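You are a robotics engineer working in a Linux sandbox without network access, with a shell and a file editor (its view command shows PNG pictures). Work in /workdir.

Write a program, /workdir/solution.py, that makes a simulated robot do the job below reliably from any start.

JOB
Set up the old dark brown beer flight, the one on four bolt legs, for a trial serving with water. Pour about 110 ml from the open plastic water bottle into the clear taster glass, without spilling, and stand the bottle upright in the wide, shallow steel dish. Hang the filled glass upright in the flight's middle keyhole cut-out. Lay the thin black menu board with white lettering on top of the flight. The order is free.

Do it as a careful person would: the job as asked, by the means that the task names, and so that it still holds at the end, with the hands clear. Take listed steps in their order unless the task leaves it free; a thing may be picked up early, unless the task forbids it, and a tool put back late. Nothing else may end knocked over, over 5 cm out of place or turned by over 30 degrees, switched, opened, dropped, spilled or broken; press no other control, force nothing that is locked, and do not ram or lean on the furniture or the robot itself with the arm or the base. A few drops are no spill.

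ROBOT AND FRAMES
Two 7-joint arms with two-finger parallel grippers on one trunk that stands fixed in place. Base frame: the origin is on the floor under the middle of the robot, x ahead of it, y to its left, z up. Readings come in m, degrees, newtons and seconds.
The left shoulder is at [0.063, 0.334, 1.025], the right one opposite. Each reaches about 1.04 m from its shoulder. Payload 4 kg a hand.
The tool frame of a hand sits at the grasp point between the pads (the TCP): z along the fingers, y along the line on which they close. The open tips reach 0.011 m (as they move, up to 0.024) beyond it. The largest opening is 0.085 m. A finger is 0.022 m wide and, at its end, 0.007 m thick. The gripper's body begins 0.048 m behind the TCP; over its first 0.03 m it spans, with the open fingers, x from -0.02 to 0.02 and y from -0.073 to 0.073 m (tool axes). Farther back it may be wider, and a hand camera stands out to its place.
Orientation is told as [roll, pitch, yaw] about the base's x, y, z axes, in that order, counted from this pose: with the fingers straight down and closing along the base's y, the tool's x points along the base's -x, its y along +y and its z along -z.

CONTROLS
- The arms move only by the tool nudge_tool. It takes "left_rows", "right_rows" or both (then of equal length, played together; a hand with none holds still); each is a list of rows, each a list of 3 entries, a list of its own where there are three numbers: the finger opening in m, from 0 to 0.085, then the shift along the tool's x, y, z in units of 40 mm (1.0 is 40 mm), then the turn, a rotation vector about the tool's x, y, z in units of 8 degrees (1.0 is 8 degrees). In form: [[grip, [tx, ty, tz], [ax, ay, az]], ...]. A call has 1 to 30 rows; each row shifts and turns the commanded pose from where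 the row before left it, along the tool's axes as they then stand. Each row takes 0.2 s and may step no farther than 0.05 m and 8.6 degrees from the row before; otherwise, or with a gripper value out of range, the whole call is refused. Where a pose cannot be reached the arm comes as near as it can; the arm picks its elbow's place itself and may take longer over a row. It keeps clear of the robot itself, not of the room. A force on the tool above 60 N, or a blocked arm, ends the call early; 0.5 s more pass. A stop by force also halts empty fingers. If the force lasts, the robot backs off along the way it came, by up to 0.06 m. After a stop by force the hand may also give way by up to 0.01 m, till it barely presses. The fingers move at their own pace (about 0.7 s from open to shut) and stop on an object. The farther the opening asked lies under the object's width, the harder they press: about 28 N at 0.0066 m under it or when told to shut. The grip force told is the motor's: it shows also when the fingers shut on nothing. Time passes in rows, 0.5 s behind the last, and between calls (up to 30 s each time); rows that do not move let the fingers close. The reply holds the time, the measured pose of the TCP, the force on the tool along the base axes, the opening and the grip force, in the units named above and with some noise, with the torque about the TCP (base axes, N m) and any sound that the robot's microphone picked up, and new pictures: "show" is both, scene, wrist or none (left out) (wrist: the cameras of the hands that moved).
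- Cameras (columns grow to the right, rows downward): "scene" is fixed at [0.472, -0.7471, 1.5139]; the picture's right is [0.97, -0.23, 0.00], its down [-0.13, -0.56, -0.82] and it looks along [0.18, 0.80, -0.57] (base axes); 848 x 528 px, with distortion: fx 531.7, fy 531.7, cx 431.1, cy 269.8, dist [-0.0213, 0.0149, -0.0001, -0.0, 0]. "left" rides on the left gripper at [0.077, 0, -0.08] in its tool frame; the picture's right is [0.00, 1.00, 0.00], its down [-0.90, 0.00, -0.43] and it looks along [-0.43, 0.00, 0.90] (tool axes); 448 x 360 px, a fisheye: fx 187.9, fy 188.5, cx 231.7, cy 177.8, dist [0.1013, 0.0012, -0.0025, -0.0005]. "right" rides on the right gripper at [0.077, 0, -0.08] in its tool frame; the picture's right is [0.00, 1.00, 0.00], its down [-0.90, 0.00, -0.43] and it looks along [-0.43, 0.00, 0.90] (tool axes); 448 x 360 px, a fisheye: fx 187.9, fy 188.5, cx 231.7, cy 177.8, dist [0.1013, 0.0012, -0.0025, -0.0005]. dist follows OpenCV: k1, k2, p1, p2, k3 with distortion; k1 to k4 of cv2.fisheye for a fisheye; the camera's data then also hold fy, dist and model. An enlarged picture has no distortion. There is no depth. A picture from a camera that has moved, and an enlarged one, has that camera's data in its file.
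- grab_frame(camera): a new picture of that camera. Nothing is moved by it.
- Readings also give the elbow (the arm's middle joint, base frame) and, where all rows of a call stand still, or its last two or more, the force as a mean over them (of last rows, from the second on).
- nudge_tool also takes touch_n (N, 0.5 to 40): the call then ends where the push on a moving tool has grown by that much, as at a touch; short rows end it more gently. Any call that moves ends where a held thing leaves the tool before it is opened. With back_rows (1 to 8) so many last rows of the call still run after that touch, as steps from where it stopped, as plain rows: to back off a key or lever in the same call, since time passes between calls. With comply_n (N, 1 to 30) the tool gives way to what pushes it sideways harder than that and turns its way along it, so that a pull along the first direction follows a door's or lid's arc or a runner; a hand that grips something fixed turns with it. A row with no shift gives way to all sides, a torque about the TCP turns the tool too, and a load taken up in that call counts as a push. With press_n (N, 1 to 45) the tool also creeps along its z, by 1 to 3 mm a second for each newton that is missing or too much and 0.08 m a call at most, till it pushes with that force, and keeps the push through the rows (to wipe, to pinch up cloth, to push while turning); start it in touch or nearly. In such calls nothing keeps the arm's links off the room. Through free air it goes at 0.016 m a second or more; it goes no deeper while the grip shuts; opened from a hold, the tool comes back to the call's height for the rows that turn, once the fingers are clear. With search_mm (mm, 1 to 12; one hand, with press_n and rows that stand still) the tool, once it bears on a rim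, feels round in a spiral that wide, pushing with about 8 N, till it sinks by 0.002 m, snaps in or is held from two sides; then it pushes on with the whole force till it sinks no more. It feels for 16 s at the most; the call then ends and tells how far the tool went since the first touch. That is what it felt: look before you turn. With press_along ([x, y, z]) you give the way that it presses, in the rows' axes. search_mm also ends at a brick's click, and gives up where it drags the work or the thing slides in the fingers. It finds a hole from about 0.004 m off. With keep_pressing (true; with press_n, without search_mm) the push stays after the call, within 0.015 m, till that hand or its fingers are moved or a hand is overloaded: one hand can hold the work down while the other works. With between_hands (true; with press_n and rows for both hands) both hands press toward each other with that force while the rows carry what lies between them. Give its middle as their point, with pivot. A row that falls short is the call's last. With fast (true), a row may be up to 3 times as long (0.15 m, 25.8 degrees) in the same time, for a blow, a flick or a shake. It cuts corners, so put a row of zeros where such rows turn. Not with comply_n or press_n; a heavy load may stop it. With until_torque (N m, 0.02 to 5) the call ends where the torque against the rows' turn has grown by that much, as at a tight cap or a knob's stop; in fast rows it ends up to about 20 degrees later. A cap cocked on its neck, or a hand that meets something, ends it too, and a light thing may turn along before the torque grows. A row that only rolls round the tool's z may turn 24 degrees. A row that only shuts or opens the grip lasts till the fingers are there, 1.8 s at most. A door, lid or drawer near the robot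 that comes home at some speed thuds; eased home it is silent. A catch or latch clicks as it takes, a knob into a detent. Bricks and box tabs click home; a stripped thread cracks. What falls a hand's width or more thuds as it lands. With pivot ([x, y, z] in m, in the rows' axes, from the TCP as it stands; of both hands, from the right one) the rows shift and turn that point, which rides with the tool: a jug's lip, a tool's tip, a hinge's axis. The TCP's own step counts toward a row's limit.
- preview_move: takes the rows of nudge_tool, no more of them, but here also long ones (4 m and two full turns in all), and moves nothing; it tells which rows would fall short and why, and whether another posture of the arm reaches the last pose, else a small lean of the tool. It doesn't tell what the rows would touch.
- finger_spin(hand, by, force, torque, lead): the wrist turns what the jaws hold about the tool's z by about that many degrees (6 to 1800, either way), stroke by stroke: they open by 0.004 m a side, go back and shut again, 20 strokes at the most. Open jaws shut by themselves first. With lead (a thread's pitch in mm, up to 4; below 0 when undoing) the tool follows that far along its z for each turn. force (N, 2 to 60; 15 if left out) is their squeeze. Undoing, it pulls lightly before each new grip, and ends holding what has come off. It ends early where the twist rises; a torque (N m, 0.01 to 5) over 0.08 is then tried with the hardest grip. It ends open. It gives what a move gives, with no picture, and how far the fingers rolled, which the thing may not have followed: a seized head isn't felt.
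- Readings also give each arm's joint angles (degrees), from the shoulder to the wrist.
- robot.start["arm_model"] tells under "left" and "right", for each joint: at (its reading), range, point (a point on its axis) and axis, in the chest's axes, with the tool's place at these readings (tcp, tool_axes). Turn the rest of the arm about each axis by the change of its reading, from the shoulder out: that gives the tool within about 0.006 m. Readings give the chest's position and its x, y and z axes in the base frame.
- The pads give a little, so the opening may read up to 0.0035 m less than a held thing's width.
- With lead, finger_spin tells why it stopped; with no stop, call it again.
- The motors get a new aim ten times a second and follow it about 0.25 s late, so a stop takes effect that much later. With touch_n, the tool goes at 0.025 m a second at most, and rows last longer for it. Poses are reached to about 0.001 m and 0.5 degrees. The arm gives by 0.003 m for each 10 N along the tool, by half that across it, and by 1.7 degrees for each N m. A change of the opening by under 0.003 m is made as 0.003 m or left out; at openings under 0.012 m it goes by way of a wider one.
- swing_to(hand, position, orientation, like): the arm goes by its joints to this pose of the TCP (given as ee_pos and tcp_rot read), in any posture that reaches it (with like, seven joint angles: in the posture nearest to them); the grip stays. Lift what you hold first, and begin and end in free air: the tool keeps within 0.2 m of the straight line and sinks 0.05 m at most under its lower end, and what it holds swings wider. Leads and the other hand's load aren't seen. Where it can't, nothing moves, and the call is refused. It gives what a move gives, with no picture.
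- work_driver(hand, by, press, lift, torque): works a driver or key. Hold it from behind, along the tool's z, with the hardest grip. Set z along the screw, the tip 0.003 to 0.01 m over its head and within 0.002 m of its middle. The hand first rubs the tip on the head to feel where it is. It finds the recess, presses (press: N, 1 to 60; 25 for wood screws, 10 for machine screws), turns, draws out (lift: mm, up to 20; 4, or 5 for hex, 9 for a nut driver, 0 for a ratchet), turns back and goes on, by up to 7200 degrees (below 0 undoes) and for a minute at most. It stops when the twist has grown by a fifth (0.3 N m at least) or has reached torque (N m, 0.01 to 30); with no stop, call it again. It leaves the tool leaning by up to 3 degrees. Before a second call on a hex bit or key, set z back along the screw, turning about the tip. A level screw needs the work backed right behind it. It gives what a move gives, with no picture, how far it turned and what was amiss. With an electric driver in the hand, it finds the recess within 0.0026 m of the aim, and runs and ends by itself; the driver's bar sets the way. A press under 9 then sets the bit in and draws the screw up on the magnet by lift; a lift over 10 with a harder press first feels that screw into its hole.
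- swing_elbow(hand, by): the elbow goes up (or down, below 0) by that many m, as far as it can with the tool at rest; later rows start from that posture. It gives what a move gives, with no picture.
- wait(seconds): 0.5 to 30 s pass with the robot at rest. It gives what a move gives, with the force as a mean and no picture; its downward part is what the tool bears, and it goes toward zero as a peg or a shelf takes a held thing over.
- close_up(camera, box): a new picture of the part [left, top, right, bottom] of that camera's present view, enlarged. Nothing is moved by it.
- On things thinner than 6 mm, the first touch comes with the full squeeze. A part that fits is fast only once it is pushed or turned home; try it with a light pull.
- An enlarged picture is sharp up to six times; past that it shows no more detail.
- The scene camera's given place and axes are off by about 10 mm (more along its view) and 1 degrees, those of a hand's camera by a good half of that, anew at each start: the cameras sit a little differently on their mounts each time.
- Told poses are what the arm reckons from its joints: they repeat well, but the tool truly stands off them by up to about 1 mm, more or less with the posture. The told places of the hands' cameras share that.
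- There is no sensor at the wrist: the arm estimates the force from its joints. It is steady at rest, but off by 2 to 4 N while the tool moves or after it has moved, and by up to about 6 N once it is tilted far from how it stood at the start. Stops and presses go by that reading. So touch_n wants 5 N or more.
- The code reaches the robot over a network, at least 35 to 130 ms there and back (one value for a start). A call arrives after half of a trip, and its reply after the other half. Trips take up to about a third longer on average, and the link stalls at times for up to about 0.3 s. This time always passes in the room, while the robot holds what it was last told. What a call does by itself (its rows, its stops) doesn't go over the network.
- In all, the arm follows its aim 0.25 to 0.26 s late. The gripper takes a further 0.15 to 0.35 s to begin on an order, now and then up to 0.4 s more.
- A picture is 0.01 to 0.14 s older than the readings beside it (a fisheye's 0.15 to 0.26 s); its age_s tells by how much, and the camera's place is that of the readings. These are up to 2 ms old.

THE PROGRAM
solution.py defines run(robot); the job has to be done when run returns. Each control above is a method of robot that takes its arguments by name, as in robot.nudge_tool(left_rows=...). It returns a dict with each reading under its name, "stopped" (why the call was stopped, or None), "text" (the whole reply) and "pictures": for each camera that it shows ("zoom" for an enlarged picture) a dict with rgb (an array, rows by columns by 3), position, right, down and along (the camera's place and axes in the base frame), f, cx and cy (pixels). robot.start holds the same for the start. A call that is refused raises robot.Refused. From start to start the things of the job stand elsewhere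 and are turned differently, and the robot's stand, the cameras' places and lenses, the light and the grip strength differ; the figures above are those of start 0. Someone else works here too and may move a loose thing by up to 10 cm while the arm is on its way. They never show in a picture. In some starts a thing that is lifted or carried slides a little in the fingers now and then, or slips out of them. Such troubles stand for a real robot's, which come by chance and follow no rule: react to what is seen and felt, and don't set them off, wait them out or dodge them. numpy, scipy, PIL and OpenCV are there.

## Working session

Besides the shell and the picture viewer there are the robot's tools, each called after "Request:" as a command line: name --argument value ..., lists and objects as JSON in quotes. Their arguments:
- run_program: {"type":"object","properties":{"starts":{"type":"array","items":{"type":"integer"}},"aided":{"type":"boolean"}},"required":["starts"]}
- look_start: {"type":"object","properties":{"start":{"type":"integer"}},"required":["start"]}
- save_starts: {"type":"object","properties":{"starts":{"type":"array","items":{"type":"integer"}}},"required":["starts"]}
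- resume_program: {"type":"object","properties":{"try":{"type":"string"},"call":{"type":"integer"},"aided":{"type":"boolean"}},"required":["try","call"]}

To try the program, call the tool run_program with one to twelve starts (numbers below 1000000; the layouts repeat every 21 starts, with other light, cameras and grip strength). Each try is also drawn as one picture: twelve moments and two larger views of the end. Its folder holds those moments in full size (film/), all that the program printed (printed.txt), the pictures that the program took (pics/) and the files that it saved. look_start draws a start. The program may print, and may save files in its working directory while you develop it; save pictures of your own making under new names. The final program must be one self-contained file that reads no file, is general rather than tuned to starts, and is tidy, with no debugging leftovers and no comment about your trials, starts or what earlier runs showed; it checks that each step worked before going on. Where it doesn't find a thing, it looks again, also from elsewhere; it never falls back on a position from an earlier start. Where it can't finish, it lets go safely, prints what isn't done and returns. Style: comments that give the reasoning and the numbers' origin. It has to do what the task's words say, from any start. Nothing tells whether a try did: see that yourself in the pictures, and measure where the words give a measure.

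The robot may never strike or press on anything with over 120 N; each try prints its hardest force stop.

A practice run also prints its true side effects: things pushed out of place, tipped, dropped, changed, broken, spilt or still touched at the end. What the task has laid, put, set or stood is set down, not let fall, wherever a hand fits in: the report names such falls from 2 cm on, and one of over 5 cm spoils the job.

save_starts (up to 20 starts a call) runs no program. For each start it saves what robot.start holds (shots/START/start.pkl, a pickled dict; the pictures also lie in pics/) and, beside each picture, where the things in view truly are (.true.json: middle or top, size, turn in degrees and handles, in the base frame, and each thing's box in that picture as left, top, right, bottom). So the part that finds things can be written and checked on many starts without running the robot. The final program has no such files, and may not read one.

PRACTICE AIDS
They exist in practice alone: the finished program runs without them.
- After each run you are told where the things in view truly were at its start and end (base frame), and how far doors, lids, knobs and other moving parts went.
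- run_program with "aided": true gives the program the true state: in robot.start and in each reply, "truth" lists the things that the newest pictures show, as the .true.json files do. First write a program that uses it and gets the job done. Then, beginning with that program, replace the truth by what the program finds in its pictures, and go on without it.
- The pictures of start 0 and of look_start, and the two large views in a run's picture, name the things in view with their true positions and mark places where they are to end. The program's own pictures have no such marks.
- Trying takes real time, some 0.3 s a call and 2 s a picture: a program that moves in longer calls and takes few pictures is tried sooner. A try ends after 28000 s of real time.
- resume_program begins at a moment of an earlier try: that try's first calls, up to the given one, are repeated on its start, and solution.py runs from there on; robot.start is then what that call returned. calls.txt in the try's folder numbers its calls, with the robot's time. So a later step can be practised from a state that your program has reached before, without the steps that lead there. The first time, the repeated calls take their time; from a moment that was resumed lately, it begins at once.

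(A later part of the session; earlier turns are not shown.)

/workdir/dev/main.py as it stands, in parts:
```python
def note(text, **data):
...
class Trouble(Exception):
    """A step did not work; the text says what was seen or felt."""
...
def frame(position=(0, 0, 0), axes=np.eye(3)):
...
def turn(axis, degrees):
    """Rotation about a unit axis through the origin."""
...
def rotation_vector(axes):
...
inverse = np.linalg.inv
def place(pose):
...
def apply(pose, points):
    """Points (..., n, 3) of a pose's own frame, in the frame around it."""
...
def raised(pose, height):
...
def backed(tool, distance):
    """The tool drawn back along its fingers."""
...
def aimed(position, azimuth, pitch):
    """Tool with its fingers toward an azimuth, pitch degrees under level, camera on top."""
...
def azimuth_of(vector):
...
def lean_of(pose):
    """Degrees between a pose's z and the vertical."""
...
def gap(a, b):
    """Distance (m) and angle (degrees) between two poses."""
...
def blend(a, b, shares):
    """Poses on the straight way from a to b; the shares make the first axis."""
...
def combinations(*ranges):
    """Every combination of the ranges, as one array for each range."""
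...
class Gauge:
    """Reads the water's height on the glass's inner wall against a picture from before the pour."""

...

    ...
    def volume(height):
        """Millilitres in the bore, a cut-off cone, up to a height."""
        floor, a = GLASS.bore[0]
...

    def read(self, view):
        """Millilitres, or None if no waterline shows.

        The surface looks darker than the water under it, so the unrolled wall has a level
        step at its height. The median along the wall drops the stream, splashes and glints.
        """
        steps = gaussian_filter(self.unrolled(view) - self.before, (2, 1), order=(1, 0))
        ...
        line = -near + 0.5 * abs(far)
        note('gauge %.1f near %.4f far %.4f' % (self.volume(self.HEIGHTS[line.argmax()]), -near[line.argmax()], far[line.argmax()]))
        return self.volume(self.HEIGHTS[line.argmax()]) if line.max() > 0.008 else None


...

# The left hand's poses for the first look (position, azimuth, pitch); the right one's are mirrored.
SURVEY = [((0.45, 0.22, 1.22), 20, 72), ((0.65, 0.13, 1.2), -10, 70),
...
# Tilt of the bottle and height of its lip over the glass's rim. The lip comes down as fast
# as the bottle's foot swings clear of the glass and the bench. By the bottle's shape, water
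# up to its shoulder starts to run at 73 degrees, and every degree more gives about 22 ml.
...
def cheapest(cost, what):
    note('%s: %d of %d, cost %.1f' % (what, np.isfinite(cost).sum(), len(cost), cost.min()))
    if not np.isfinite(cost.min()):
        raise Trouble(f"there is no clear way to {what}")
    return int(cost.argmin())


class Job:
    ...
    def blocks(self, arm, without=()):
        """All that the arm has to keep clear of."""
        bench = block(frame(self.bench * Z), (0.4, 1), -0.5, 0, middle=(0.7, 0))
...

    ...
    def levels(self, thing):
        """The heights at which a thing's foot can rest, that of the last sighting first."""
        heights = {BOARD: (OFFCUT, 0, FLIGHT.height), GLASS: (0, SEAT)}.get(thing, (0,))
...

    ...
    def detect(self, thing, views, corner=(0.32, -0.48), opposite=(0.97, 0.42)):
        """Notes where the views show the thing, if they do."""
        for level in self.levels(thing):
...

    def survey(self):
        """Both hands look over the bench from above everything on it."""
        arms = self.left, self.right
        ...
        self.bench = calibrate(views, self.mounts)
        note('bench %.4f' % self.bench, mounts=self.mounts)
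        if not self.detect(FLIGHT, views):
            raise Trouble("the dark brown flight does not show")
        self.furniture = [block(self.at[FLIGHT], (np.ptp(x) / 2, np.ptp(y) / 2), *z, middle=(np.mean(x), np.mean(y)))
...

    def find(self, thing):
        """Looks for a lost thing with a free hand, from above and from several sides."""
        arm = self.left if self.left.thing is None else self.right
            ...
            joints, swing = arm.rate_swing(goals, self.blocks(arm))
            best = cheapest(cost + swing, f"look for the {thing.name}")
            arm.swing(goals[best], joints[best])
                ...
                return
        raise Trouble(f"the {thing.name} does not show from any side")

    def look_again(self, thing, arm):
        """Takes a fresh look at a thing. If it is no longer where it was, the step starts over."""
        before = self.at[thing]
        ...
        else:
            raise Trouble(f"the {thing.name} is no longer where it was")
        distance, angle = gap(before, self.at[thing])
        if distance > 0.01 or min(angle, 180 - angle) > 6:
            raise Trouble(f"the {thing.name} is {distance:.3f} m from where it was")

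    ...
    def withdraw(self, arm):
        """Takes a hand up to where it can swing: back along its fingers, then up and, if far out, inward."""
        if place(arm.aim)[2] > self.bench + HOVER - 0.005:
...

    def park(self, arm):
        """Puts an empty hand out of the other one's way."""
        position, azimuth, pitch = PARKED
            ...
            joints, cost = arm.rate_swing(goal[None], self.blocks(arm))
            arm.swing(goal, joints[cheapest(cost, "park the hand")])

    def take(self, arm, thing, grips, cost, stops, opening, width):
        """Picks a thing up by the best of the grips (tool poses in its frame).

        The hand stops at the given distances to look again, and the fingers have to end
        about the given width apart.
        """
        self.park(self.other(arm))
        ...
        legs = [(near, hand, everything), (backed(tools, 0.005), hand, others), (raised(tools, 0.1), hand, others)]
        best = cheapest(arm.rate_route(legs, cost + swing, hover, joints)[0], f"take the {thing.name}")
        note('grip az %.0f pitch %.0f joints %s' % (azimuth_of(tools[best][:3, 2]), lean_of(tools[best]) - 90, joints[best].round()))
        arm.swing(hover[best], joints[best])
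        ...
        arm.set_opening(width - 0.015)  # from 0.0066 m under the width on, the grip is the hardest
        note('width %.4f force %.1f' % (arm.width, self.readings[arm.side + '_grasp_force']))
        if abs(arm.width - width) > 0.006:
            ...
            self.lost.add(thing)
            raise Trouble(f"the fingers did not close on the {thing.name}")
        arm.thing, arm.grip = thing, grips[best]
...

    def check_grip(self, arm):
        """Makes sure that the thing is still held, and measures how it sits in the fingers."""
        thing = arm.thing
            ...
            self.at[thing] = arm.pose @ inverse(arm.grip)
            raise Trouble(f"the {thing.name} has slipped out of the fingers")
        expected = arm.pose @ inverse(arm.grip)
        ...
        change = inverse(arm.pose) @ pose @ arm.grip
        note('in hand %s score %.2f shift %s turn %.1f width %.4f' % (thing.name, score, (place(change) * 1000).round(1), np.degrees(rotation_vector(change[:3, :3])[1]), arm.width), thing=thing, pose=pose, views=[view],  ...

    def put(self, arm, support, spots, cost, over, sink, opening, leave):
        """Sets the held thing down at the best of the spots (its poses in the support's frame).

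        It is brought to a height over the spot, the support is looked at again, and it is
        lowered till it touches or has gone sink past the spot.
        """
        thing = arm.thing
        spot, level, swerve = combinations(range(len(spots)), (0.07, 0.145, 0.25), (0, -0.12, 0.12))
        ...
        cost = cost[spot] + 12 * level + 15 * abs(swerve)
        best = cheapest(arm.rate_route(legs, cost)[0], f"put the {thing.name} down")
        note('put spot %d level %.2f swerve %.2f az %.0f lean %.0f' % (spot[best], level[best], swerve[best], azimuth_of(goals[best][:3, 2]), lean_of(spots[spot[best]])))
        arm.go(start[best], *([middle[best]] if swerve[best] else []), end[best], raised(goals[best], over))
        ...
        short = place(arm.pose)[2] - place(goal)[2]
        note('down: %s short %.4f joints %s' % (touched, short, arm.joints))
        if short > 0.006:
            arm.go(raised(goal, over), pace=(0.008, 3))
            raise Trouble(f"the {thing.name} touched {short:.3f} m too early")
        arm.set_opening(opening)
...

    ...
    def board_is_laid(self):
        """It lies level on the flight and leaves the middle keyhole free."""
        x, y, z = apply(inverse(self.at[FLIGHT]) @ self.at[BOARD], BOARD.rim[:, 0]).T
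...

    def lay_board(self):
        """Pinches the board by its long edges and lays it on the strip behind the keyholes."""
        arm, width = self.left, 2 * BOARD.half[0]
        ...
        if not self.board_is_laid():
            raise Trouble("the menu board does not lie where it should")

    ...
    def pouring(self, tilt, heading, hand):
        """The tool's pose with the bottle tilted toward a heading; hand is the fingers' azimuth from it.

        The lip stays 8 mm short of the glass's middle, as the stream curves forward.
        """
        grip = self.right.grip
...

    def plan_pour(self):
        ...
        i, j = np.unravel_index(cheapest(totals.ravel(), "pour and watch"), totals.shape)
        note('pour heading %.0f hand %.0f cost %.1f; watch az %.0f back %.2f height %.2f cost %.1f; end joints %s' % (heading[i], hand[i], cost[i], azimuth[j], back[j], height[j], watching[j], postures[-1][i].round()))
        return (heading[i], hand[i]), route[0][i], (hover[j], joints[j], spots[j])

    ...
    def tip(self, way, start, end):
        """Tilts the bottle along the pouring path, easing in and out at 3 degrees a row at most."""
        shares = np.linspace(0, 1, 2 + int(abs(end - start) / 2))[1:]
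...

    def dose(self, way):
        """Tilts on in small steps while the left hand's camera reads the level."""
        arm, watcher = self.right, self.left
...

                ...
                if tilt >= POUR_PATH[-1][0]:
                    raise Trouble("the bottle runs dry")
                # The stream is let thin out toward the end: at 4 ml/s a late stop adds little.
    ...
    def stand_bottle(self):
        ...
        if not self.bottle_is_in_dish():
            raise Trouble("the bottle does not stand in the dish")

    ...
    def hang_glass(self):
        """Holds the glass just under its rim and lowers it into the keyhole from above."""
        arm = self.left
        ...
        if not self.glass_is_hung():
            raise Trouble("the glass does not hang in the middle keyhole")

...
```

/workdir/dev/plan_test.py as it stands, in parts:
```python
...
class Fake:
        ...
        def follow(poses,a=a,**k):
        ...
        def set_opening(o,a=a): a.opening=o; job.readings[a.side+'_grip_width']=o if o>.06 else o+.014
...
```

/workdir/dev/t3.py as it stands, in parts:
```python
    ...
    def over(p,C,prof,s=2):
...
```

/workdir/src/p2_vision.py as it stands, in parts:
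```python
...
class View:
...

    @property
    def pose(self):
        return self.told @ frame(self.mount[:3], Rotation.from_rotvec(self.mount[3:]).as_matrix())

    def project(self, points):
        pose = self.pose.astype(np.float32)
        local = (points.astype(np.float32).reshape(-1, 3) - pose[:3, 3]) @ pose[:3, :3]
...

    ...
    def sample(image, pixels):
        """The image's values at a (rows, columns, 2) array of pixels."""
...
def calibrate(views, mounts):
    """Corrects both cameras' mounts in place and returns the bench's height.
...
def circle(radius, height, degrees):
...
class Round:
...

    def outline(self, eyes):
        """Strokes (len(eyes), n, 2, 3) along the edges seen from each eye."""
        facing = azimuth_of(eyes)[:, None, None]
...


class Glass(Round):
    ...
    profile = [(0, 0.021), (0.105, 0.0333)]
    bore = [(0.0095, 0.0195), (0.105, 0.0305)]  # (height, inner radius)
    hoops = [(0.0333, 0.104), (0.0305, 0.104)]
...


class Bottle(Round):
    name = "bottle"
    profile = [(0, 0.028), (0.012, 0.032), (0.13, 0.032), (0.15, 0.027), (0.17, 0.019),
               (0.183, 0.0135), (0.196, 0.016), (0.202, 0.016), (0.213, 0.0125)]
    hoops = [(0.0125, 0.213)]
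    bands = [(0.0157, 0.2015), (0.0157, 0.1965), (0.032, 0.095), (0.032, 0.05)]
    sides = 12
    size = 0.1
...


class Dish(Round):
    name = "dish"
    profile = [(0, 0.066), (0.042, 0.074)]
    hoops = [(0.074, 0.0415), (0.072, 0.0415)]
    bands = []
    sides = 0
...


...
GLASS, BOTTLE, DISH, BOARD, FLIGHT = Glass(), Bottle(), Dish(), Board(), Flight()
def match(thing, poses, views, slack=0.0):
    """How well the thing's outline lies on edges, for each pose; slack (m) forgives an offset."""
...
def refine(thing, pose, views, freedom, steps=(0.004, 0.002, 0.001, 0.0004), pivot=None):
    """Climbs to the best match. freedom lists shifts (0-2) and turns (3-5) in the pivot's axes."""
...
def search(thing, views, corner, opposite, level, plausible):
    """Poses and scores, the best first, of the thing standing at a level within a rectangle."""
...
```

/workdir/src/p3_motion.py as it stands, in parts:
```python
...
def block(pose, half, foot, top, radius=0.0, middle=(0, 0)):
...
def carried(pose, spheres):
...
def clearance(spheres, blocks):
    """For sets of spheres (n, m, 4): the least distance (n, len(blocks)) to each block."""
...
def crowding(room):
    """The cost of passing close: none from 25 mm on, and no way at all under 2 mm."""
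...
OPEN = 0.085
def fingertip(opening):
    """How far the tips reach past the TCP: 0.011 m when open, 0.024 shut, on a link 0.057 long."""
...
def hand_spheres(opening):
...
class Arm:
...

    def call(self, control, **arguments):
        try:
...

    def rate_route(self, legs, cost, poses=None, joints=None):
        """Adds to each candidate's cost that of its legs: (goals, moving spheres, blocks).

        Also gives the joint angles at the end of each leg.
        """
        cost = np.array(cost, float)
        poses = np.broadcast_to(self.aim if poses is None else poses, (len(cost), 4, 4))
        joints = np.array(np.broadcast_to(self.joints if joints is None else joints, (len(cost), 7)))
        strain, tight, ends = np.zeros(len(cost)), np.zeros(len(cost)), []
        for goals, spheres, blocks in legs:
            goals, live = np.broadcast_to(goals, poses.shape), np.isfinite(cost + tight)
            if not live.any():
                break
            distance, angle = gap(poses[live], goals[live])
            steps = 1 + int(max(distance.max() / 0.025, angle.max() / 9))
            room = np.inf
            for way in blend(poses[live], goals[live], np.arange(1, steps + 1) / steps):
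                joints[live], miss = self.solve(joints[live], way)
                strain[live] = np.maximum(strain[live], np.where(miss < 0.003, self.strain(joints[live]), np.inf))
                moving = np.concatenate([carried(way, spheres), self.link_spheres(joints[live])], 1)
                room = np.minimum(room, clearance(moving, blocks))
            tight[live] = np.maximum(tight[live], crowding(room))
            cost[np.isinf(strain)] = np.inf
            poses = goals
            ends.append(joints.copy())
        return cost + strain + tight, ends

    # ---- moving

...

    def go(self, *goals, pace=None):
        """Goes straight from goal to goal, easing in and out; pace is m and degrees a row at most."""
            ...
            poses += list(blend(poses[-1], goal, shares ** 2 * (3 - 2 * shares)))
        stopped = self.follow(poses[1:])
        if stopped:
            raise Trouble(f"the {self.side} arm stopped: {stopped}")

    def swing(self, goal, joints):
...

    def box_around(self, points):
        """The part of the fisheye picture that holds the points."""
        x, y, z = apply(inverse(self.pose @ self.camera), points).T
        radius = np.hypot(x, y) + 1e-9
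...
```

```bash
cd /workdir/src; python3 - <<'EOF'
s=open('p2_vision.py').read()
s=s.replace("bore = [(0.0095, 0.0195), (0.105, 0.0305)]","bore = [(0.0095, 0.0196), (0.105, 0.0307)]")
s=s.replace('''    profile = [(0, 0.028), (0.012, 0.032), (0.13, 0.032), (0.15, 0.027), (0.17, 0.019),
               (0.183, 0.0135), (0.196, 0.016), (0.202, 0.016), (0.213, 0.0125)]
    hoops = [(0.0125, 0.213)]
    bands = [(0.0157, 0.2015), (0.0157, 0.1965), (0.032, 0.095), (0.032, 0.05)]
''','''    profile = [(0, 0.028), (0.012, 0.0315), (0.07, 0.0323), (0.134, 0.032), (0.15, 0.027), (0.17, 0.0193),
               (0.187, 0.013), (0.196, 0.016), (0.202, 0.016), (0.213, 0.0125)]
    hoops = [(0.012, 0.2125)]
    bands = [(0.0157, 0.2015), (0.0157, 0.197), (0.032, 0.1095), (0.032, 0.064)]  # neck ring, label
''')
s=s.replace('''    profile = [(0, 0.066), (0.042, 0.074)]
    hoops = [(0.074, 0.0415), (0.072, 0.0415)]
''','''    profile = [(0, 0.066), (0.042, 0.075)]
    hoops = [(0.0745, 0.042), (0.0735, 0.042)]
''')
s=s.replace('''    def outline(self, eyes):
        """Strokes (len(eyes), n, 2, 3)''','''    @property
    def half(self):
        return np.full(2, max(radius for _, radius in self.profile))

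    def outline(self, eyes):
        """Strokes (len(eyes), n, 2, 3)''')
s+='''

def fit_in_hand(thing, tool, grip, views):
    """The grip that the views show. A held thing can slide along the pads and swivel between them."""
    slide, swivel = combinations(np.arange(-0.03, 0.0151, 0.0015), np.arange(-21, 22, 1.5))
    poses = tool @ turn(Y, swivel) @ inverse(grip) @ frame(np.outer(slide, Z))
    start = poses[match(thing, poses, views, slack=0.001).argmax()]
    fits = [refine(thing, pose, views, [0, 2, 4], steps=(0.002, 0.001, 0.0004), pivot=tool)
            for pose in (tool @ inverse(grip), start)]
    # A pose far from the last one has to match clearly better to be believed.
    pose, score = fits[1] if fits[1][1] > 1.1 * fits[0][1] else fits[0]
    return inverse(pose) @ tool, score
'''
open('p2_vision.py','w').write(s)

s=open('p3_motion.py').read()
old=s[s.index("    def rate_route(self"):s.index("    # ---- moving")]
s=s.replace(old,'''    def rate_route(self, legs, cost, poses=None, joints=None):
        """Adds to each candidate's cost that of its legs: (goals, moving spheres, blocks).

        Also gives, for each leg, the tool's poses and the joint angles along it.
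        """
        cost = np.array(cost, float)
        poses = np.broadcast_to(self.aim if poses is None else poses, (len(cost), 4, 4))
        joints = np.array(np.broadcast_to(self.joints if joints is None else joints, (len(cost), 7)))
        strain, tight, tracks = np.zeros(len(cost)), np.zeros(len(cost)), []
        for goals, spheres, blocks in legs:
            goals, live = np.broadcast_to(goals, poses.shape), np.isfinite(cost + strain + tight)
            if not live.any():
                break
            distance, angle = gap(poses[live], goals[live])
            steps = 1 + int(max(distance.max() / 0.025, angle.max() / 9))
            ways, postures, room = blend(poses, goals, np.arange(1, steps + 1) / steps), [], np.inf
            for way in ways[:, live]:
                joints[live], miss = self.solve(joints[live], way)
                strain[live] = np.maximum(strain[live], np.where(miss < 0.003, self.strain(joints[live]), np.inf))
                moving = np.concatenate([carried(way, spheres), self.link_spheres(joints[live])], 1)
                room = np.minimum(room, clearance(moving, blocks))
                postures.append(joints.copy())
            tight[live] = np.maximum(tight[live], crowding(room))
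            tracks.append((ways, np.array(postures)))
            poses = goals
        return cost + strain + tight, tracks

''')
s=s.replace('''    def call(self, control''','''    @property
    def holding(self):
        """The fingers are told to shut well under the thing's width, so they tell when it is gone."""
        return self.thing is not None and self.width > self.opening + 0.004

    def call(self, control''')
s=s.replace('''    def go(self, *goals, pace=None):''','''    def trace(self, poses):
        stopped = self.follow(poses)
        if stopped:
            raise Trouble(f"the {self.side} arm stopped: {stopped}")

    def go(self, *goals, pace=None):''')
s=s.replace('''        stopped = self.follow(poses[1:])
        if stopped:
            raise Trouble(f"the {self.side} arm stopped: {stopped}")
''','''        self.trace(poses[1:])
''')
s=s.replace('''    def box_around(self, points):
        """The part of the fisheye picture that holds the points."""
''','''    def box_around(self, thing, pose, margin):
        """The part of the fisheye picture that holds the thing, with a margin (m) all round."""
        sides = [(-half - margin, half + margin) for half in thing.half]
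        points = apply(pose, combinations(*sides, (-margin / 2, thing.height + margin / 2)).T)
''')
open('p3_motion.py','w').write(s)
EOF
cat > p4_job.py <<'EOF'


# --------------------------------------------------------------------------
# The water in the glass
# --------------------------------------------------------------------------

class Gauge:
    """Reads the water's height on the glass's inner wall against a picture from before the pour."""

    HEIGHTS = np.arange(0.008, 0.1, 0.0004)

    def __init__(self, pose, view):
        facing = azimuth_of(place(view.pose) - place(pose))
        around = facing + np.r_[-60:61:2, 120:241:2]  # the near wall, then the far one
        radius = np.interp(self.HEIGHTS, *np.transpose(GLASS.bore))
        self.wall = place(pose) + circle(radius[:, None], self.HEIGHTS[:, None], around)
        self.before = self.unrolled(view)

    def unrolled(self, view):
        return view.sample(view.log, view.project(self.wall)).mean(2)

    @staticmethod
    def volume(height):
        """Millilitres in the bore, a cut-off cone, up to a height."""
        floor, a = GLASS.bore[0]
        b = np.interp(height, *np.transpose(GLASS.bore))
        return 1e6 * np.pi / 3 * max(height - floor, 0) * (a * a + a * b + b * b)

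    def read(self, view):
        """Millilitres, or None if no waterline shows.

        The surface looks darker than the water under it, so the unrolled wall has a level
        step at its height. The median along the wall drops the stream, splashes and glints.
        """
        steps = gaussian_filter(self.unrolled(view) - self.before, (2, 1), order=(1, 0))
        near, far = (np.median(half, 1) for half in np.split(steps, 2, 1))
        line = -near + 0.5 * abs(far)
        note('gauge %.1f near %.4f far %.4f' % (self.volume(self.HEIGHTS[line.argmax()]), -near[line.argmax()], far[line.argmax()]))
        return self.volume(self.HEIGHTS[line.argmax()]) if line.max() > 0.008 else None


# --------------------------------------------------------------------------
# The job
# --------------------------------------------------------------------------

PORTION = 110      # ml
HOVER = 0.31       # m over the bench: a swing may sink 0.05, and the bottle stands 0.213 tall
OFFCUT = 0.02      # m: the height of the wood that the menu board lies on
DISH_FLOOR = 0.002
SEAT = frame((FLIGHT.keyhole_x, 0, 0.046))  # the glass in the flight's frame, its taper bearing in the keyhole
LEAST_MATCH = {GLASS: 0.35, BOTTLE: 0.3, DISH: 0.5, BOARD: 0.8, FLIGHT: 0.4}

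# The left hand's poses for the first look (position, azimuth, pitch); the right one's are mirrored.
SURVEY = [((0.45, 0.22, 1.22), 20, 72), ((0.65, 0.13, 1.2), -10, 70),
          ((0.53, 0.14, 1.2), -50, 48), ((0.47, 0.14, 1.19), -5, 48)]
PARKED = (0.42, 0.34, 1.22), 0, 65

# The furniture around the flight, in its frame: (x from, to), (y from, to), (foot, top).
FURNITURE = [((-0.135, 0.22), (0.275, 0.42), (0.25, 0.36)),   # work light
             ((-0.09, 0.09), (-0.67, -0.335), (0, 0.125)),    # oak flight
             ((0.155, 0.45), (-0.3, 0.23), (0, 0.17)),        # toolbox
             ((0.065, 0.1), (-0.33, 0.25), (0, 0.04)),        # rail
             ((0.2, 0.5), (0.3, 0.4), (0, 0.8))]              # side panel

# Tilt of the bottle and height of its lip over the glass's rim. The lip comes down as fast
# as the bottle's foot swings clear of the glass and the bench. By the bottle's shape, water
# up to its shoulder starts to run at 73 degrees, and every degree more gives about 20 ml.
POUR_PATH = [(0, 0.26), (20, 0.245), (45, 0.17), (60, 0.09), (70, 0.045), (77, 0.025), (95, 0.025)]
READY = 70


def cheapest(cost, what):
    note('%s: %d of %d, cost %.1f' % (what, np.isfinite(cost).sum(), len(cost), cost.min()))
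    if not np.isfinite(cost.min()):
        raise Trouble(f"there is no clear way to {what}")
    return int(cost.argmin())


class Job:
    def __init__(self, robot):
        self.readings = dict(robot.start)
        self.mounts = np.zeros((2, 6))
        self.left = Arm(robot, "left", self.readings, self.mounts[0])
        self.right = Arm(robot, "right", self.readings, self.mounts[1])
        self.bench = None
        self.at = {}        # where each thing was last seen standing
        self.lost = set()   # things that have to be searched for
        self.furniture, self.offcut = [], []
        self.water = 0.0

    def other(self, arm):
        return self.right if arm is self.left else self.left

    def thing_blocks(self, without=()):
        blocks = []
        for thing, pose in self.at.items():
            if thing in without or thing in (self.left.thing, self.right.thing):
                continue
            if thing is BOTTLE:  # its body, and its neck
                blocks += [block(pose, (0, 0), 0, 0.16, 0.032), block(pose, (0, 0), 0, thing.height, 0.023)]
            elif isinstance(thing, Round):
                blocks.append(block(pose, (0, 0), 0, thing.height, thing.half[0]))
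            else:
                blocks.append(block(pose, thing.half, 0, thing.height))
        return blocks

    def room(self, without=()):
        """All that stands in the room."""
        bench = block(frame(self.bench * Z), (0.4, 1), -0.5, 0, middle=(0.7, 0))
        return np.array([bench] + self.furniture + ([] if BOARD in without else self.offcut) + self.thing_blocks(without))

    def blocks(self, arm, without=()):
        """All that the arm has to keep clear of."""
        return np.r_[self.room(without), self.other(arm).blocks()]

    def hovering(self, tools):
        return raised(tools, np.maximum(self.bench + HOVER - place(tools)[..., 2], 0))

    # ---- finding things

    def levels(self, thing):
        """The heights at which a thing's foot can rest, that of the last sighting first."""
        heights = {BOARD: (OFFCUT, 0, FLIGHT.height), GLASS: (0, place(SEAT)[2])}.get(thing, (0,))
        last = place(self.at[thing])[2] - self.bench if thing in self.at else heights[0]
        return [self.bench + height for height in sorted(heights, key=lambda height: abs(height - last))]

    def release(self, arm):
        """Takes what the hand held to stand level under where it was let go."""
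        pose = arm.pose @ inverse(arm.grip)
        x, y, z = place(pose)
        level = max([self.bench] + [level for level in self.levels(arm.thing) if level < z + 0.01])
        self.at[arm.thing] = frame((x, y, level)) @ turn(Z, azimuth_of(pose[:3, 0]))
        arm.thing = arm.grip = None

    def plausible(self, thing, pose):
        """Keyholes, the bottle and the dish are round too, but the glass cannot stand inside them."""
        if thing is not GLASS:
            return True
        if place(pose)[2] > self.bench + 0.02:
            return np.linalg.norm((place(pose) - place(self.at[FLIGHT] @ SEAT))[:2]) < 0.01
        blocks = self.thing_blocks(without=(GLASS, BOARD)) + self.furniture
        return clearance(np.r_[place(pose) + 0.03 * Z, 0.01][None, None], blocks).min() > 0

    def detect(self, thing, views, corner=(0.32, -0.48), opposite=(0.97, 0.42)):
        """Notes where the views show the thing, if they do."""
        for level in self.levels(thing):
            found = search(thing, views, corner, opposite, level, lambda pose: self.plausible(thing, pose))
            note('detect %s at %.3f: %.2f / %.2f' % (thing.name, level, found[0][1] if found else 0, max([0] + [s for p, s in found if gap(p, found[0][0])[0] > 0.006])), thing=thing, pose=found[0][0] if found else None, views=views)
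            if found and found[0][1] > LEAST_MATCH[thing]:
                pose = found[0][0]
                if thing is BOARD:  # it may lie on anything; its length in the picture tells its height
                    pose = refine(thing, pose, views, [0, 1, 2, 5], steps=(0.001, 0.0004))[0]
                    if abs(level - self.bench - OFFCUT) < 0.005:
                        self.offcut = [block(pose, (0.02, 0.1), -OFFCUT, 0)]
                self.at[thing] = pose
                self.lost.discard(thing)
                return True
        self.lost.add(thing)
        return False

    def survey(self):
        """Both hands look over the bench from above everything on it."""
        arms = self.left, self.right
        views = [arm.look((100, 80, 364, 300)) for arm in arms]
        for number, (position, azimuth, pitch) in enumerate(SURVEY):
            for arm in arms:
                goal = aimed(np.multiply(position, (1, arm.sign, 1)), arm.sign * azimuth, pitch)
                if number == 0:  # elbow up and camera ahead, which leaves the wrist room to roll
                    arm.swing(goal, (10, 0, 0, 80, 10, 85, -45))
                else:
                    arm.go(goal)
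            views += [arm.look((100, 20, 364, 240)) for arm in arms]
        self.bench = calibrate(views, self.mounts)
        note('bench %.4f' % self.bench, mounts=self.mounts)
        if not self.detect(FLIGHT, views):
            raise Trouble("the dark brown flight does not show")
        self.furniture = [block(self.at[FLIGHT], (np.ptp(x) / 2, np.ptp(y) / 2), *z, middle=(np.mean(x), np.mean(y)))
                          for x, y, z in FURNITURE]
        for thing in (DISH, BOTTLE, BOARD, GLASS):
            self.detect(thing, views)

    def lookouts(self, thing):
        """Tool poses high over the bench from which the camera has the thing in view, and their costs."""
        middle = place(self.at[thing])[:2] if thing in self.at else (0.62, 0)
        azimuth, pitch, back = combinations(range(-120, 121, 20), (30, 45, 60), (0.1, 0.18, 0.26))
        tools = aimed(np.r_[middle, self.bench + HOVER] - circle(back, 0, azimuth), azimuth, pitch)
        sight = apply(inverse(tools @ self.left.camera), np.array([[*middle, self.bench + thing.height]]))[:, 0]
        # The fingers fill the picture's lower part, so the thing is best 10 degrees above its middle.
        above = np.degrees(np.arctan2(-sight[:, 1], sight[:, 2]))
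        return tools, ((above - 10) / 12) ** 2 + 3 * back

    def find(self, thing):
        """Looks for a lost thing with a free hand, from above and from several sides."""
        arm = self.left if self.left.thing is None else self.right
        self.park(self.other(arm))
        self.withdraw(arm)
        tools, cost = self.lookouts(thing)
        views = []
        for _ in range(4):
            joints, swing = arm.rate_swing(tools, self.blocks(arm))
            best = cheapest(cost + swing, f"look for the {thing.name}")
            arm.swing(tools[best], joints[best])
            views.append(arm.look())
            cost = cost + 6 * (gap(tools, tools[best])[0] < 0.15)
            if len(views) > 1 and self.detect(thing, views):
                return
        raise Trouble(f"the {thing.name} does not show from any side")

    def look_again(self, thing, arm):
        """Takes a fresh look at a thing. If it is no longer where it was, the step starts over."""
        before = self.at[thing]
        # Someone may have moved it by 0.1 m, so if the close look fails a wide one follows.
        for margin in (0.025, 0.13):
            view = arm.look(arm.box_around(thing, before, margin))
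            if self.detect(thing, [view], place(before)[:2] - margin, place(before)[:2] + margin):
                break
        else:
            raise Trouble(f"the {thing.name} is no longer where it was")
        if isinstance(thing, Round):
            self.at[thing] = frame(place(self.at[thing]), before[:3, :3])
        distance, angle = gap(before, self.at[thing])
        if distance > 0.01 or min(angle, 180 - angle) > 6:
            raise Trouble(f"the {thing.name} is {distance:.3f} m from where it was")
        if angle > 90:  # the board looks the same after half a turn
            self.at[thing] = self.at[thing] @ turn(Z, 180)

    # ---- taking and putting

    def withdraw(self, arm):
        """Takes a hand up to where it can swing: back along its fingers, then up and, if far out, inward."""
        if place(arm.aim)[2] > self.bench + HOVER - 0.005:
            return
        back, inward = combinations((0, 0.04, 0.08, 0.12) if arm.thing is None else (0,), (0, 0.07, 0.14))
        away = backed(arm.aim, back)
        up = self.hovering(away)
        up[:, :3, 3] -= circle(inward, 0, azimuth_of(place(arm.aim) - arm.points[0]))
        cost = arm.rate_route([(up, arm.body(), self.blocks(arm))], 10 * (back + inward), away)[0]
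        # With something close all round, the way the hand came is the safest.
        best = cost.argmin() if np.isfinite(cost.min()) else np.lexsort((inward, -back))[0]
        arm.go(away[best], up[best])

    def park(self, arm):
        """Puts an empty hand out of the other one's way."""
        position, azimuth, pitch = PARKED
        goal = aimed(np.multiply(position, (1, arm.sign, 1)), azimuth, pitch)
        if arm.thing is None and gap(arm.aim, goal)[0] > 0.01:
            self.withdraw(arm)
            joints, cost = arm.rate_swing(goal[None], self.blocks(arm))
            arm.swing(goal, joints[cheapest(cost, "park the hand")])

    def take(self, arm, thing, grips, cost, stops, opening, width):
        """Picks a thing up by the best of the grips (tool poses in its frame).

        The hand stops at the given distances to look again, and the fingers have to end
        about the given width apart.
        """
        self.park(self.other(arm))
        self.withdraw(arm)
        tools, hand = self.at[thing] @ grips, hand_spheres(opening)
        near = backed(tools, stops[0])
        hover = self.hovering(near)
        everything, others = self.blocks(arm), self.blocks(arm, without=(thing,))
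        joints, swing = arm.rate_swing(hover, everything)
        legs = [(near, hand, everything), (backed(tools, 0.005), hand, others), (raised(tools, 0.1), hand, others)]
        best = cheapest(arm.rate_route(legs, cost + swing, hover, joints)[0], f"take the {thing.name}")
        note('grip az %.0f pitch %.0f joints %s' % (azimuth_of(tools[best][:3, 2]), lean_of(tools[best]) - 90, joints[best].round()))
        arm.swing(hover[best], joints[best])
        arm.opening = opening
        for back in stops:
            arm.go(backed(self.at[thing] @ grips[best], back))
            self.look_again(thing, arm)
        arm.go(self.at[thing] @ grips[best], pace=(0.015, 4))
        arm.set_opening(width - 0.015)  # from 0.0066 m under the width on, the grip is the hardest
        note('width %.4f force %.1f' % (arm.width, self.readings[arm.side + '_grasp_force']))
        if abs(arm.width - width) > 0.006:
            arm.set_opening(opening)
            self.lost.add(thing)
            raise Trouble(f"the fingers did not close on the {thing.name}")
        arm.thing, arm.grip = thing, grips[best]
        arm.go(raised(arm.aim, 0.03), pace=(0.008, 4))
        self.check_grip(arm)

    def check_grip(self, arm, *watchers):
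        """Makes sure that the thing is still held, and measures how it sits in the fingers."""
        thing, pose = arm.thing, arm.pose @ inverse(arm.grip)
        views = [hand.look(hand.box_around(thing, pose, 0.012)) for hand in (arm, *watchers)]
        if not arm.holding:
            raise Trouble(f"the {thing.name} has slipped out of the fingers")
        grip, score = fit_in_hand(thing, arm.pose, arm.grip, views)
        change = inverse(grip) @ arm.grip
        note('in hand %s score %.2f shift %s turn %.1f width %.4f' % (thing.name, score, (place(change) * 1000).round(1), np.degrees(rotation_vector(change[:3, :3])[1]), arm.width), thing=thing, pose=arm.pose @ inverse(grip), views=views, tool=arm.pose, grip=arm.grip)
        if watchers and score > LEAST_MATCH[thing]:
            arm.grip = grip

    def post_watcher(self, arm, cost, tracks, busy, spots, spot_cost, target, points):
        """Picks one of the arm's routes, and sends the free hand to watch a target from the best spot.

        The spot has to be clear of the whole route, and see the target's points while the
        arm is on the legs that busy names. Gives the route's number.
        """
        watcher = self.other(arm)
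        self.withdraw(watcher)
        hover, blocks = self.hovering(spots), self.blocks(watcher)
        joints, swing = watcher.rate_swing(hover, blocks)
        spot_cost, ((_, postures),) = watcher.rate_route([(spots, watcher.body(), blocks)], spot_cost + swing, hover, joints)
        watchers = np.concatenate([carried(spots, watcher.body()), watcher.link_spheres(postures[-1])], 1)
        eyes = place(spots @ watcher.camera)[:, None, None]
        lines = eyes + np.linspace(0.2, 1.2, 11)[:, None] * (apply(self.at[target], points)[:, None] - eyes)
        lines = np.concatenate([lines, np.full(lines.shape[:3] + (1,), 0.008)], 3)
        hidden = clearance(lines[:, :, :8], self.room(without=(target,))).min(2) < 0
        totals = np.full((len(cost), len(spots)), np.inf)
        for route in np.argsort(cost)[:min(10, np.isfinite(cost).sum())]:
            swept = [arm.blocks(ways[::-2, route], postures[::-2, route]) for ways, postures in tracks]
            working = [arm.blocks(ways[-1:, route], postures[-1:, route]) for ways, postures in tracks[busy]]
            covered = hidden | (clearance(lines, np.concatenate(working)).min(2) < 0)
            room = clearance(watchers, np.concatenate(swept)) - 0.01
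            totals[route] = cost[route] + spot_cost + crowding(room) + 12 * covered.mean(1)
        route, spot = np.unravel_index(cheapest(totals.ravel(), f"watch the {target.name}"), totals.shape)
        note('route cost %.1f; watch az %.0f pitch %.0f at %s cost %.1f' % (cost[route], azimuth_of(spots[spot][:3, 2]), lean_of(spots[spot]) - 90, place(spots[spot]).round(2), spot_cost[spot]))
        watcher.swing(hover[spot], joints[spot])
        watcher.go(spots[spot])
        self.look_again(target, watcher)
        return route

    def put(self, arm, support, spots, cost, over, sink, opening, leave):
        """Sets the held thing down at the best of the spots (its poses in the support's frame).

        It is brought to a height over the spot, where the other hand looks at it and the
        support once more. Then it is lowered till it touches or has gone sink past the spot,
        and the opened hand leaves along its fingers.
        """
        thing, watcher = arm.thing, self.other(arm)
        spot, level, swerve = combinations(range(len(spots)), (0.07, 0.145, 0.25), (0, -0.12, 0.12))
        spot = spot.astype(int)
        goals = self.at[support] @ spots[spot] @ arm.grip
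        height = place(arm.aim @ inverse(arm.grip))[2] - self.bench
        start = raised(arm.aim, np.maximum(level - height, 0))
        end = raised(goals, np.maximum(level - place(spots[spot])[:, 2], over))
        middle = blend(start, end, [0.5])[0]
        middle[:, :3, 3] += circle(swerve, 0, azimuth_of(place(end) - place(start)) + 90)
        body, room = arm.body(), self.room()
        legs = [(way, body, room) for way in (start, middle, end, raised(goals, over))]
        legs += [(raised(way, 0.008), hand_spheres(opening), room) for way in (goals, backed(goals, leave))]
        cost, tracks = arm.rate_route(legs, cost[spot] + 12 * level + 15 * abs(swerve))
        cheapest(cost, f"put the {thing.name} down")
        edge = circle(1, 0, np.arange(0, 360, 45)) * [*support.half, 0] + support.height * Z
        best = self.post_watcher(arm, cost, tracks, slice(3, 4), *self.lookouts(support), support, edge)
        note('put spot %d level %.2f swerve %.2f az %.0f lean %.0f' % (spot[best], level[best], swerve[best], azimuth_of(goals[best][:3, 2]), lean_of(spots[spot[best]])))
        arm.go(start[best], *([middle[best]] if swerve[best] else []), end[best], raised(goals[best], over))

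        def goal(height):
            return raised(self.at[support] @ spots[spot[best]] @ arm.grip, height)

        self.look_again(support, watcher)
        self.check_grip(arm, watcher)
        arm.go(goal(over), goal(0.016), pace=(0.008, 3))
        self.check_grip(arm, watcher)
        arm.go(goal(0.008), pace=(0.004, 2))
        # At 1.5 mm a row the stop, which acts 0.25 s late, lets the push grow by 6 N more at most.
        touched = arm.follow(goal(np.linspace(0.0065, -sink, 6 + int(sink / 0.0015))), touch_n=7)
        short = place(arm.pose)[2] - place(goal(0))[2]
        note('down: %s short %.4f joints %s' % (touched, short, arm.joints))
        if short > 0.006:
            arm.go(goal(over), pace=(0.008, 3))
            raise Trouble(f"the {thing.name} touched {short:.3f} m too early")
        self.release(arm)
        arm.set_opening(opening)
        arm.go(backed(arm.aim, leave), pace=(0.015, 4))
        self.look_again(thing, arm)

    # ---- the menu board

    def board_is_laid(self):
        """It lies level on the flight and leaves the middle keyhole free."""
        x, y, z = apply(inverse(self.at[FLIGHT]) @ self.at[BOARD], BOARD.rim[:, 0]).T
        clear = np.hypot(x - FLIGHT.keyhole_x, y).min() > FLIGHT.keyhole_radius + 0.003
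        return clear and abs(z - FLIGHT.height).max() < 0.008 and x.max() < 0.09 and abs(y).max() < 0.15

    def lay_board(self):
        """Pinches the board by its long edges and lays it on the strip behind the keyholes."""
        arm, width = self.left, 2 * BOARD.half[0]
        if arm.thing is None:
            if self.board_is_laid():
                return
            # The hand leans along the board, which keeps its camera over it and its wrist low.
            side, lean, offset = combinations((1, -1), (0, 12, 25), (0, 0.03))
            under = np.clip(place(self.at[BOARD])[2] - self.bench - 0.001, -0.0003, 0.005)
            reach = fingertip(width) * np.cos(np.radians(lean)) + 0.011 * np.sin(np.radians(lean))
            grips = aimed(np.c_[0 * side, side * offset, reach - under], -90 * side, 90 - lean)
            cost = abs(lean - 25) / 10 + (offset == 0) if under > 0.004 else lean + (offset > 0)
            self.take(arm, BOARD, grips, cost, stops=(0.12, 0.05), opening=width + 0.024, width=width)
        # To reach far, the hand has to tip forward. Then the near finger comes down on the
        # flight first, and the board settles from there: by 0.02 m at 30 degrees.
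        half_turn, tip = combinations((0, 180), range(0, 33, 4))
        spots = frame(0.034 * X) @ turn(Y, -tip) @ turn(Z, half_turn)
        fingers = carried(spots @ arm.grip, hand_spheres(width))
        lowest = np.minimum((fingers[..., 2] - fingers[..., 3]).min(1), apply(spots, BOARD.rim[:, 0])[..., 2].min(1))
        spots = raised(spots, FLIGHT.height + 0.001 - lowest)
        self.put(arm, FLIGHT, spots, tip / 3, over=0.025, sink=0, opening=width + 0.012, leave=0.04)
        if not self.board_is_laid():
            raise Trouble("the menu board does not lie where it should")

    # ---- the bottle

    def take_bottle(self):
        # The pads lie just under the shoulder, high enough to pass over the flights beside it.
        azimuth, pitch, height = combinations(range(-45, 91, 7), (20, 30), (0.105, 0.122))
        grips = frame(axes=self.at[BOTTLE][:3, :3].T) @ aimed(np.outer(height, Z), azimuth, pitch)
        cost = (pitch - 20) / 5 + (height - 0.105) * 40 + (azimuth / 60) ** 2
        self.take(self.right, BOTTLE, grips, cost, stops=(0.16, 0.1, 0.06), opening=OPEN, width=0.062)

    def pouring(self, tilt, heading, hand):
        """The tool's pose with the bottle tilted toward a heading; hand is the fingers' azimuth from it.

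        The lip stays 8 mm short of the glass's middle, as the stream curves forward.
        """
        grip = self.right.grip
        lip = frame((-0.008, 0, GLASS.height + np.interp(tilt, *np.transpose(POUR_PATH))))
        bottle = lip @ turn(Y, tilt) @ frame((-0.011, 0, -BOTTLE.height))
        spin = turn(Z, hand - azimuth_of(np.cross(Z, grip[:3, 1])))
        return frame(place(self.at[GLASS])) @ turn(Z, heading) @ bottle @ spin @ grip

    def pour(self):
        """The right hand pours into the glass where it stands, and the left one watches the level."""
        arm, watcher = self.right, self.left
        if self.water > PORTION - 8:
            return
        if arm.thing is None:
            self.take_bottle()
        # The bottle tips mostly by a roll of the wrist, so the pads bear its weight by their shape.
        heading, hand = combinations(range(-180, 180, 15), (-85, -70, -55, 55, 70, 85))
        route = [self.pouring(tilt, heading, hand) for tilt, _ in POUR_PATH]
        lifted = raised(arm.aim, place(route[0][0])[2] - place(arm.aim)[2])
        body, room = arm.body(), self.room()
        cost, tracks = arm.rate_route([(way, body, room) for way in [lifted] + route], 2.0 * (abs(hand) < 60))
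        cheapest(cost, "pour")
        # From 0.2 m away and 30 degrees above, the whole waterline shows under the rim.
        azimuth, back, height = combinations(range(-150, 91, 15), (0.15, 0.19), (0.1, 0.14))
        spots = aimed(place(self.at[GLASS]) + circle(-back, height, azimuth), azimuth, 20)
        wall = circle(0.018, np.array([[0.03], [0.07]]), np.arange(0, 360, 90)).reshape(-1, 3)
        best = self.post_watcher(arm, cost, tracks, slice(-3, None), spots, 20 * (height + back - 0.25), GLASS, wall)
        way = heading[best], hand[best]
        note('pour heading %.0f hand %.0f' % way)
        arm.go(lifted, self.pouring(0, *way))
        try:
            for start, end in ((0, 45), (45, READY), (READY, READY)):
                self.check_grip(arm, watcher)
                self.look_again(GLASS, watcher)
                self.tip(way, start, end)
            self.dose(way)
        finally:
            if arm.holding:
                self.tip(way, lean_of(arm.aim @ inverse(arm.grip)), 0)

    def tip(self, way, start, end):
        """Tilts the bottle along the pouring path, easing in and out at 3 degrees a row at most."""
        shares = np.linspace(0, 1, 2 + int(abs(end - start) / 2))[1:]
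        self.right.go(self.pouring(start, *way))
        self.right.trace([self.pouring(tilt, *way) for tilt in start + (end - start) * shares ** 2 * (3 - 2 * shares)])

    def dose(self, way):
        """Tilts on in small steps while the left hand's camera reads the level."""
        arm, watcher = self.right, self.left
        box = watcher.box_around(GLASS, self.at[GLASS], 0.004)
        gauge = Gauge(self.at[GLASS], watcher.look(box))
        tilt, already = READY, self.water

        def measure():
            view = watcher.look(box)
            volume = gauge.read(view)
            self.water = self.water if volume is None else volume
            note('t %.2f tilt %.2f real %.2f water %.1f match %.2f' % (self.readings['t'], tilt, lean_of(arm.pose @ inverse(arm.grip)), self.water, match(GLASS, self.at[GLASS][None], [view])[0]), thing=GLASS, pose=self.at[GLASS], views=[view])
            return self.readings["t"], self.water

        for _ in range(4):
            record = [measure()]
            while True:
                tilt_step = 1.0
                record.append(measure())
                # The water sloshes by about 3 ml, so a line is laid through the last readings.
                times, volumes = np.transpose(record[-4:])
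                flow, water = np.polyfit(times - times[-1], volumes, 1) if len(times) > 2 else (0, volumes[-1])
                # From a picture to the end of the stream 0.5 s pass, and the next picture is 0.8 s away.
                if water + (0.5 + 0.4) * flow > PORTION:
                    break
                if tilt >= POUR_PATH[-1][0]:
                    raise Trouble("the bottle runs dry")
                # The stream is let thin out toward the end: at 4 ml/s a late stop adds little.
                wanted = np.clip((PORTION - water) / 4, 4, 12)
                tilt += 1.0 if self.water < already + 2 else 0.5 if flow < 0.8 * wanted else 0
                arm.trace([self.pouring(tilt, *way)])
            arm.trace([self.pouring(tilt - back, *way) for back in (4, 7)])
            arm.call("wait", seconds=2)
            measure()
            if self.water > PORTION - 5:
                return
            tilt -= 1
            self.tip(way, tilt - 6, tilt)

    def bottle_is_in_dish(self):
        return np.linalg.norm((place(self.at[BOTTLE]) - place(self.at[DISH]))[:2]) < 0.03

    def stand_bottle(self):
        arm = self.right
        if arm.thing is None:
            if self.bottle_is_in_dish():
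                return
            self.take_bottle()
        azimuth = np.arange(-45, 136, 10)
        spots = frame(DISH_FLOOR * Z) @ turn(Z, azimuth - azimuth_of(arm.grip[:3, 2]))
        cost = abs(azimuth - azimuth_of(arm.aim[:3, 2])) / 90
        self.put(arm, DISH, spots, cost, over=0.065, sink=0.005, opening=OPEN, leave=0.08)
        if not self.bottle_is_in_dish():
            raise Trouble("the bottle does not stand in the dish")

    # ---- the glass

    def glass_is_hung(self):
        return np.linalg.norm(place(self.at[GLASS]) - place(self.at[FLIGHT] @ SEAT)) < 0.008

    def hang_glass(self):
        """Holds the glass just under its rim and lowers it into the keyhole from above."""
        arm, sunk = self.left, FLIGHT.height - place(SEAT)[2]
        if arm.thing is None:
            if self.glass_is_hung():
                return
            azimuth, pitch = combinations(range(-120, 76, 10), (25, 35, 45))
            # As low as it can be with the fingertips 4 mm over the plank when the glass hangs.
            below = 0.011 * np.cos(np.radians(pitch)) + fingertip(0.064) * np.sin(np.radians(pitch))
            grips = frame(axes=self.at[GLASS][:3, :3].T) @ aimed(np.outer(sunk + 0.004 + below, Z), azimuth, pitch)
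            cost = abs(pitch - 30) / 10 + ((azimuth + 20) / 70) ** 2
            self.take(arm, GLASS, grips, cost, stops=(0.12, 0.06), opening=OPEN, width=0.063)
        azimuth = np.arange(-80, 41, 10)
        spots = SEAT @ turn(Z, azimuth - azimuth_of(arm.grip[:3, 2]))
        cost = abs(azimuth - azimuth_of(arm.aim[:3, 2])) / 90
        self.put(arm, FLIGHT, spots, cost, over=sunk + 0.03, sink=0, opening=OPEN, leave=0.08)
        if not self.glass_is_hung():
            raise Trouble("the glass does not hang in the middle keyhole")

    # ---- the whole

    def recover(self):
        """After a trouble: notices what has slipped out, and looks for what is lost."""
        for arm in (self.left, self.right):
            if arm.thing is not None and not arm.holding:
                self.lost.add(arm.thing)
                self.release(arm)
                arm.set_opening(OPEN)
        for thing in (FLIGHT, DISH, BOTTLE, BOARD, GLASS):
            if thing in self.lost:
                self.find(thing)

    def attempt(self, step):
        for _ in range(5):
            try:
                self.recover()
                step()
                return True
            except Trouble as trouble:
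                print(f"{step.__name__}: {trouble}")
        return False

    def run(self):
        self.survey()
        for step in (self.lay_board, self.pour, self.stand_bottle, self.hang_glass):
            if not self.attempt(step):
                return
        for arm in (self.left, self.right):
            self.withdraw(arm)


def run(robot):
    Job(robot).run()
EOF
sed -i '/tilt_step = 1.0/d' p4_job.py
cd ../dev; python3 plan_test.py v 0;  python3 plan_test.py q $(seq 1 20)
```

```text
1 ok 7s 8/12 2.9 | 7/162 15.4 | 75/18954 18.2 | 40/80 1.0 | 66/144 5.2 | 76/9792 6.0 | 95/171 1.8 | 18/20007 8.1 | 43/60 1.4 | 85/117 2.8 | 137/13689 5.7
2 FAIL there is no clear way to watch the dish 6s 7/12 1.4 | 7/162 15.4 | 106/18954 18.3 | 45/80 1.2 | 67/144 0.8 | 89/9792 1.5 | 75/171 1.2 | 0/20007 inf
3 ok 9s 9/12 0.7 | 15/162 12.3 | 208/18954 14.7 | 55/80 1.7 | 55/144 0.9 | 125/9792 1.6 | 82/171 0.8 | 248/20007 4.2 | 43/60 0.8 | 80/117 2.8 | 91/13689 7.2
4 ok 9s 10/12 0.7 | 36/162 9.2 | 243/18954 11.4 | 43/80 2.5 | 13/144 0.8 | 117/9792 1.5 | 31/171 1.4 | 50/20007 5.5 | 44/60 1.5 | 89/117 2.5 | 130/13689 6.7Traceback (most recent call last):
  File "/workdir/dev/plan_test.py", line 41, in <module>
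    res,out,t,job=dry(n)
                  ~~~^^^
  File "/workdir/dev/plan_test.py", line 35, in dry
    for st in(job.lay_board,job.pour,job.stand_bottle,job.hang_glass): st()
                                                                       ~~^^
  File "/workdir/dev/main.py", line 1238, in stand_bottle
    self.put(arm, DISH, spots, cost, over=0.065, sink=0.005, opening=OPEN, leave=0.08)
    ~~~~~~~~^^^^^^^^^^^^^^^^^^^^^^^^^^^^^^^^^^^^^^^^^^^^^^^^^^^^^^^^^^^^^^^^^^^^^^^^^^
  File "/workdir/dev/main.py", line 1074, in put
    best = self.post_watcher(arm, cost, tracks, slice(3, 4), *self.lookouts(support), support, edge)
  File "/workdir/dev/main.py", line 1032, in post_watcher
    spot_cost, ((_, postures),) = watcher.rate_route([(spots, watcher.body(), blocks)], spot_cost + swing, hover, joints)
               ^^^^^^^^^^^^^^^^
ValueError: not enough values to unpack (expected 1, got 0)
Traceback (most recent call last):
  File "/workdir/dev/plan_test.py", line 41, in <module>
    res,out,t,job=dry(n)
                  ~~~^^^
  File "/workdir/dev/plan_test.py", line 35, in dry
    for st in(job.lay_board,job.pour,job.stand_bottle,job.hang_glass): st()
                                                                       ~~^^
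  File "/workdir/dev/main.py", line 1238, in stand_bottle
    self.put(arm, DISH, spots, cost, over=0.065, sink=0.005, opening=OPEN, leave=0.08)
    ~~~~~~~~^^^^^^^^^^^^^^^^^^^^^^^^^^^^^^^^^^^^^^^^^^^^^^^^^^^^^^^^^^^^^^^^^^^^^^^^^^
  File "/workdir/dev/main.py", line 1074, in put
    best = self.post_watcher(arm, cost, tracks, slice(3, 4), *self.lookouts(support), support, edge)
  File "/workdir/dev/main.py", line 1032, in post_watcher
    spot_cost, ((_, postures),) = watcher.rate_route([(spots, watcher.body(), blocks)], spot_cost + swing, hover, joints)
               ^^^^^^^^^^^^^^^^
ValueError: not enough values to unpack (expected 1, got 0)
```

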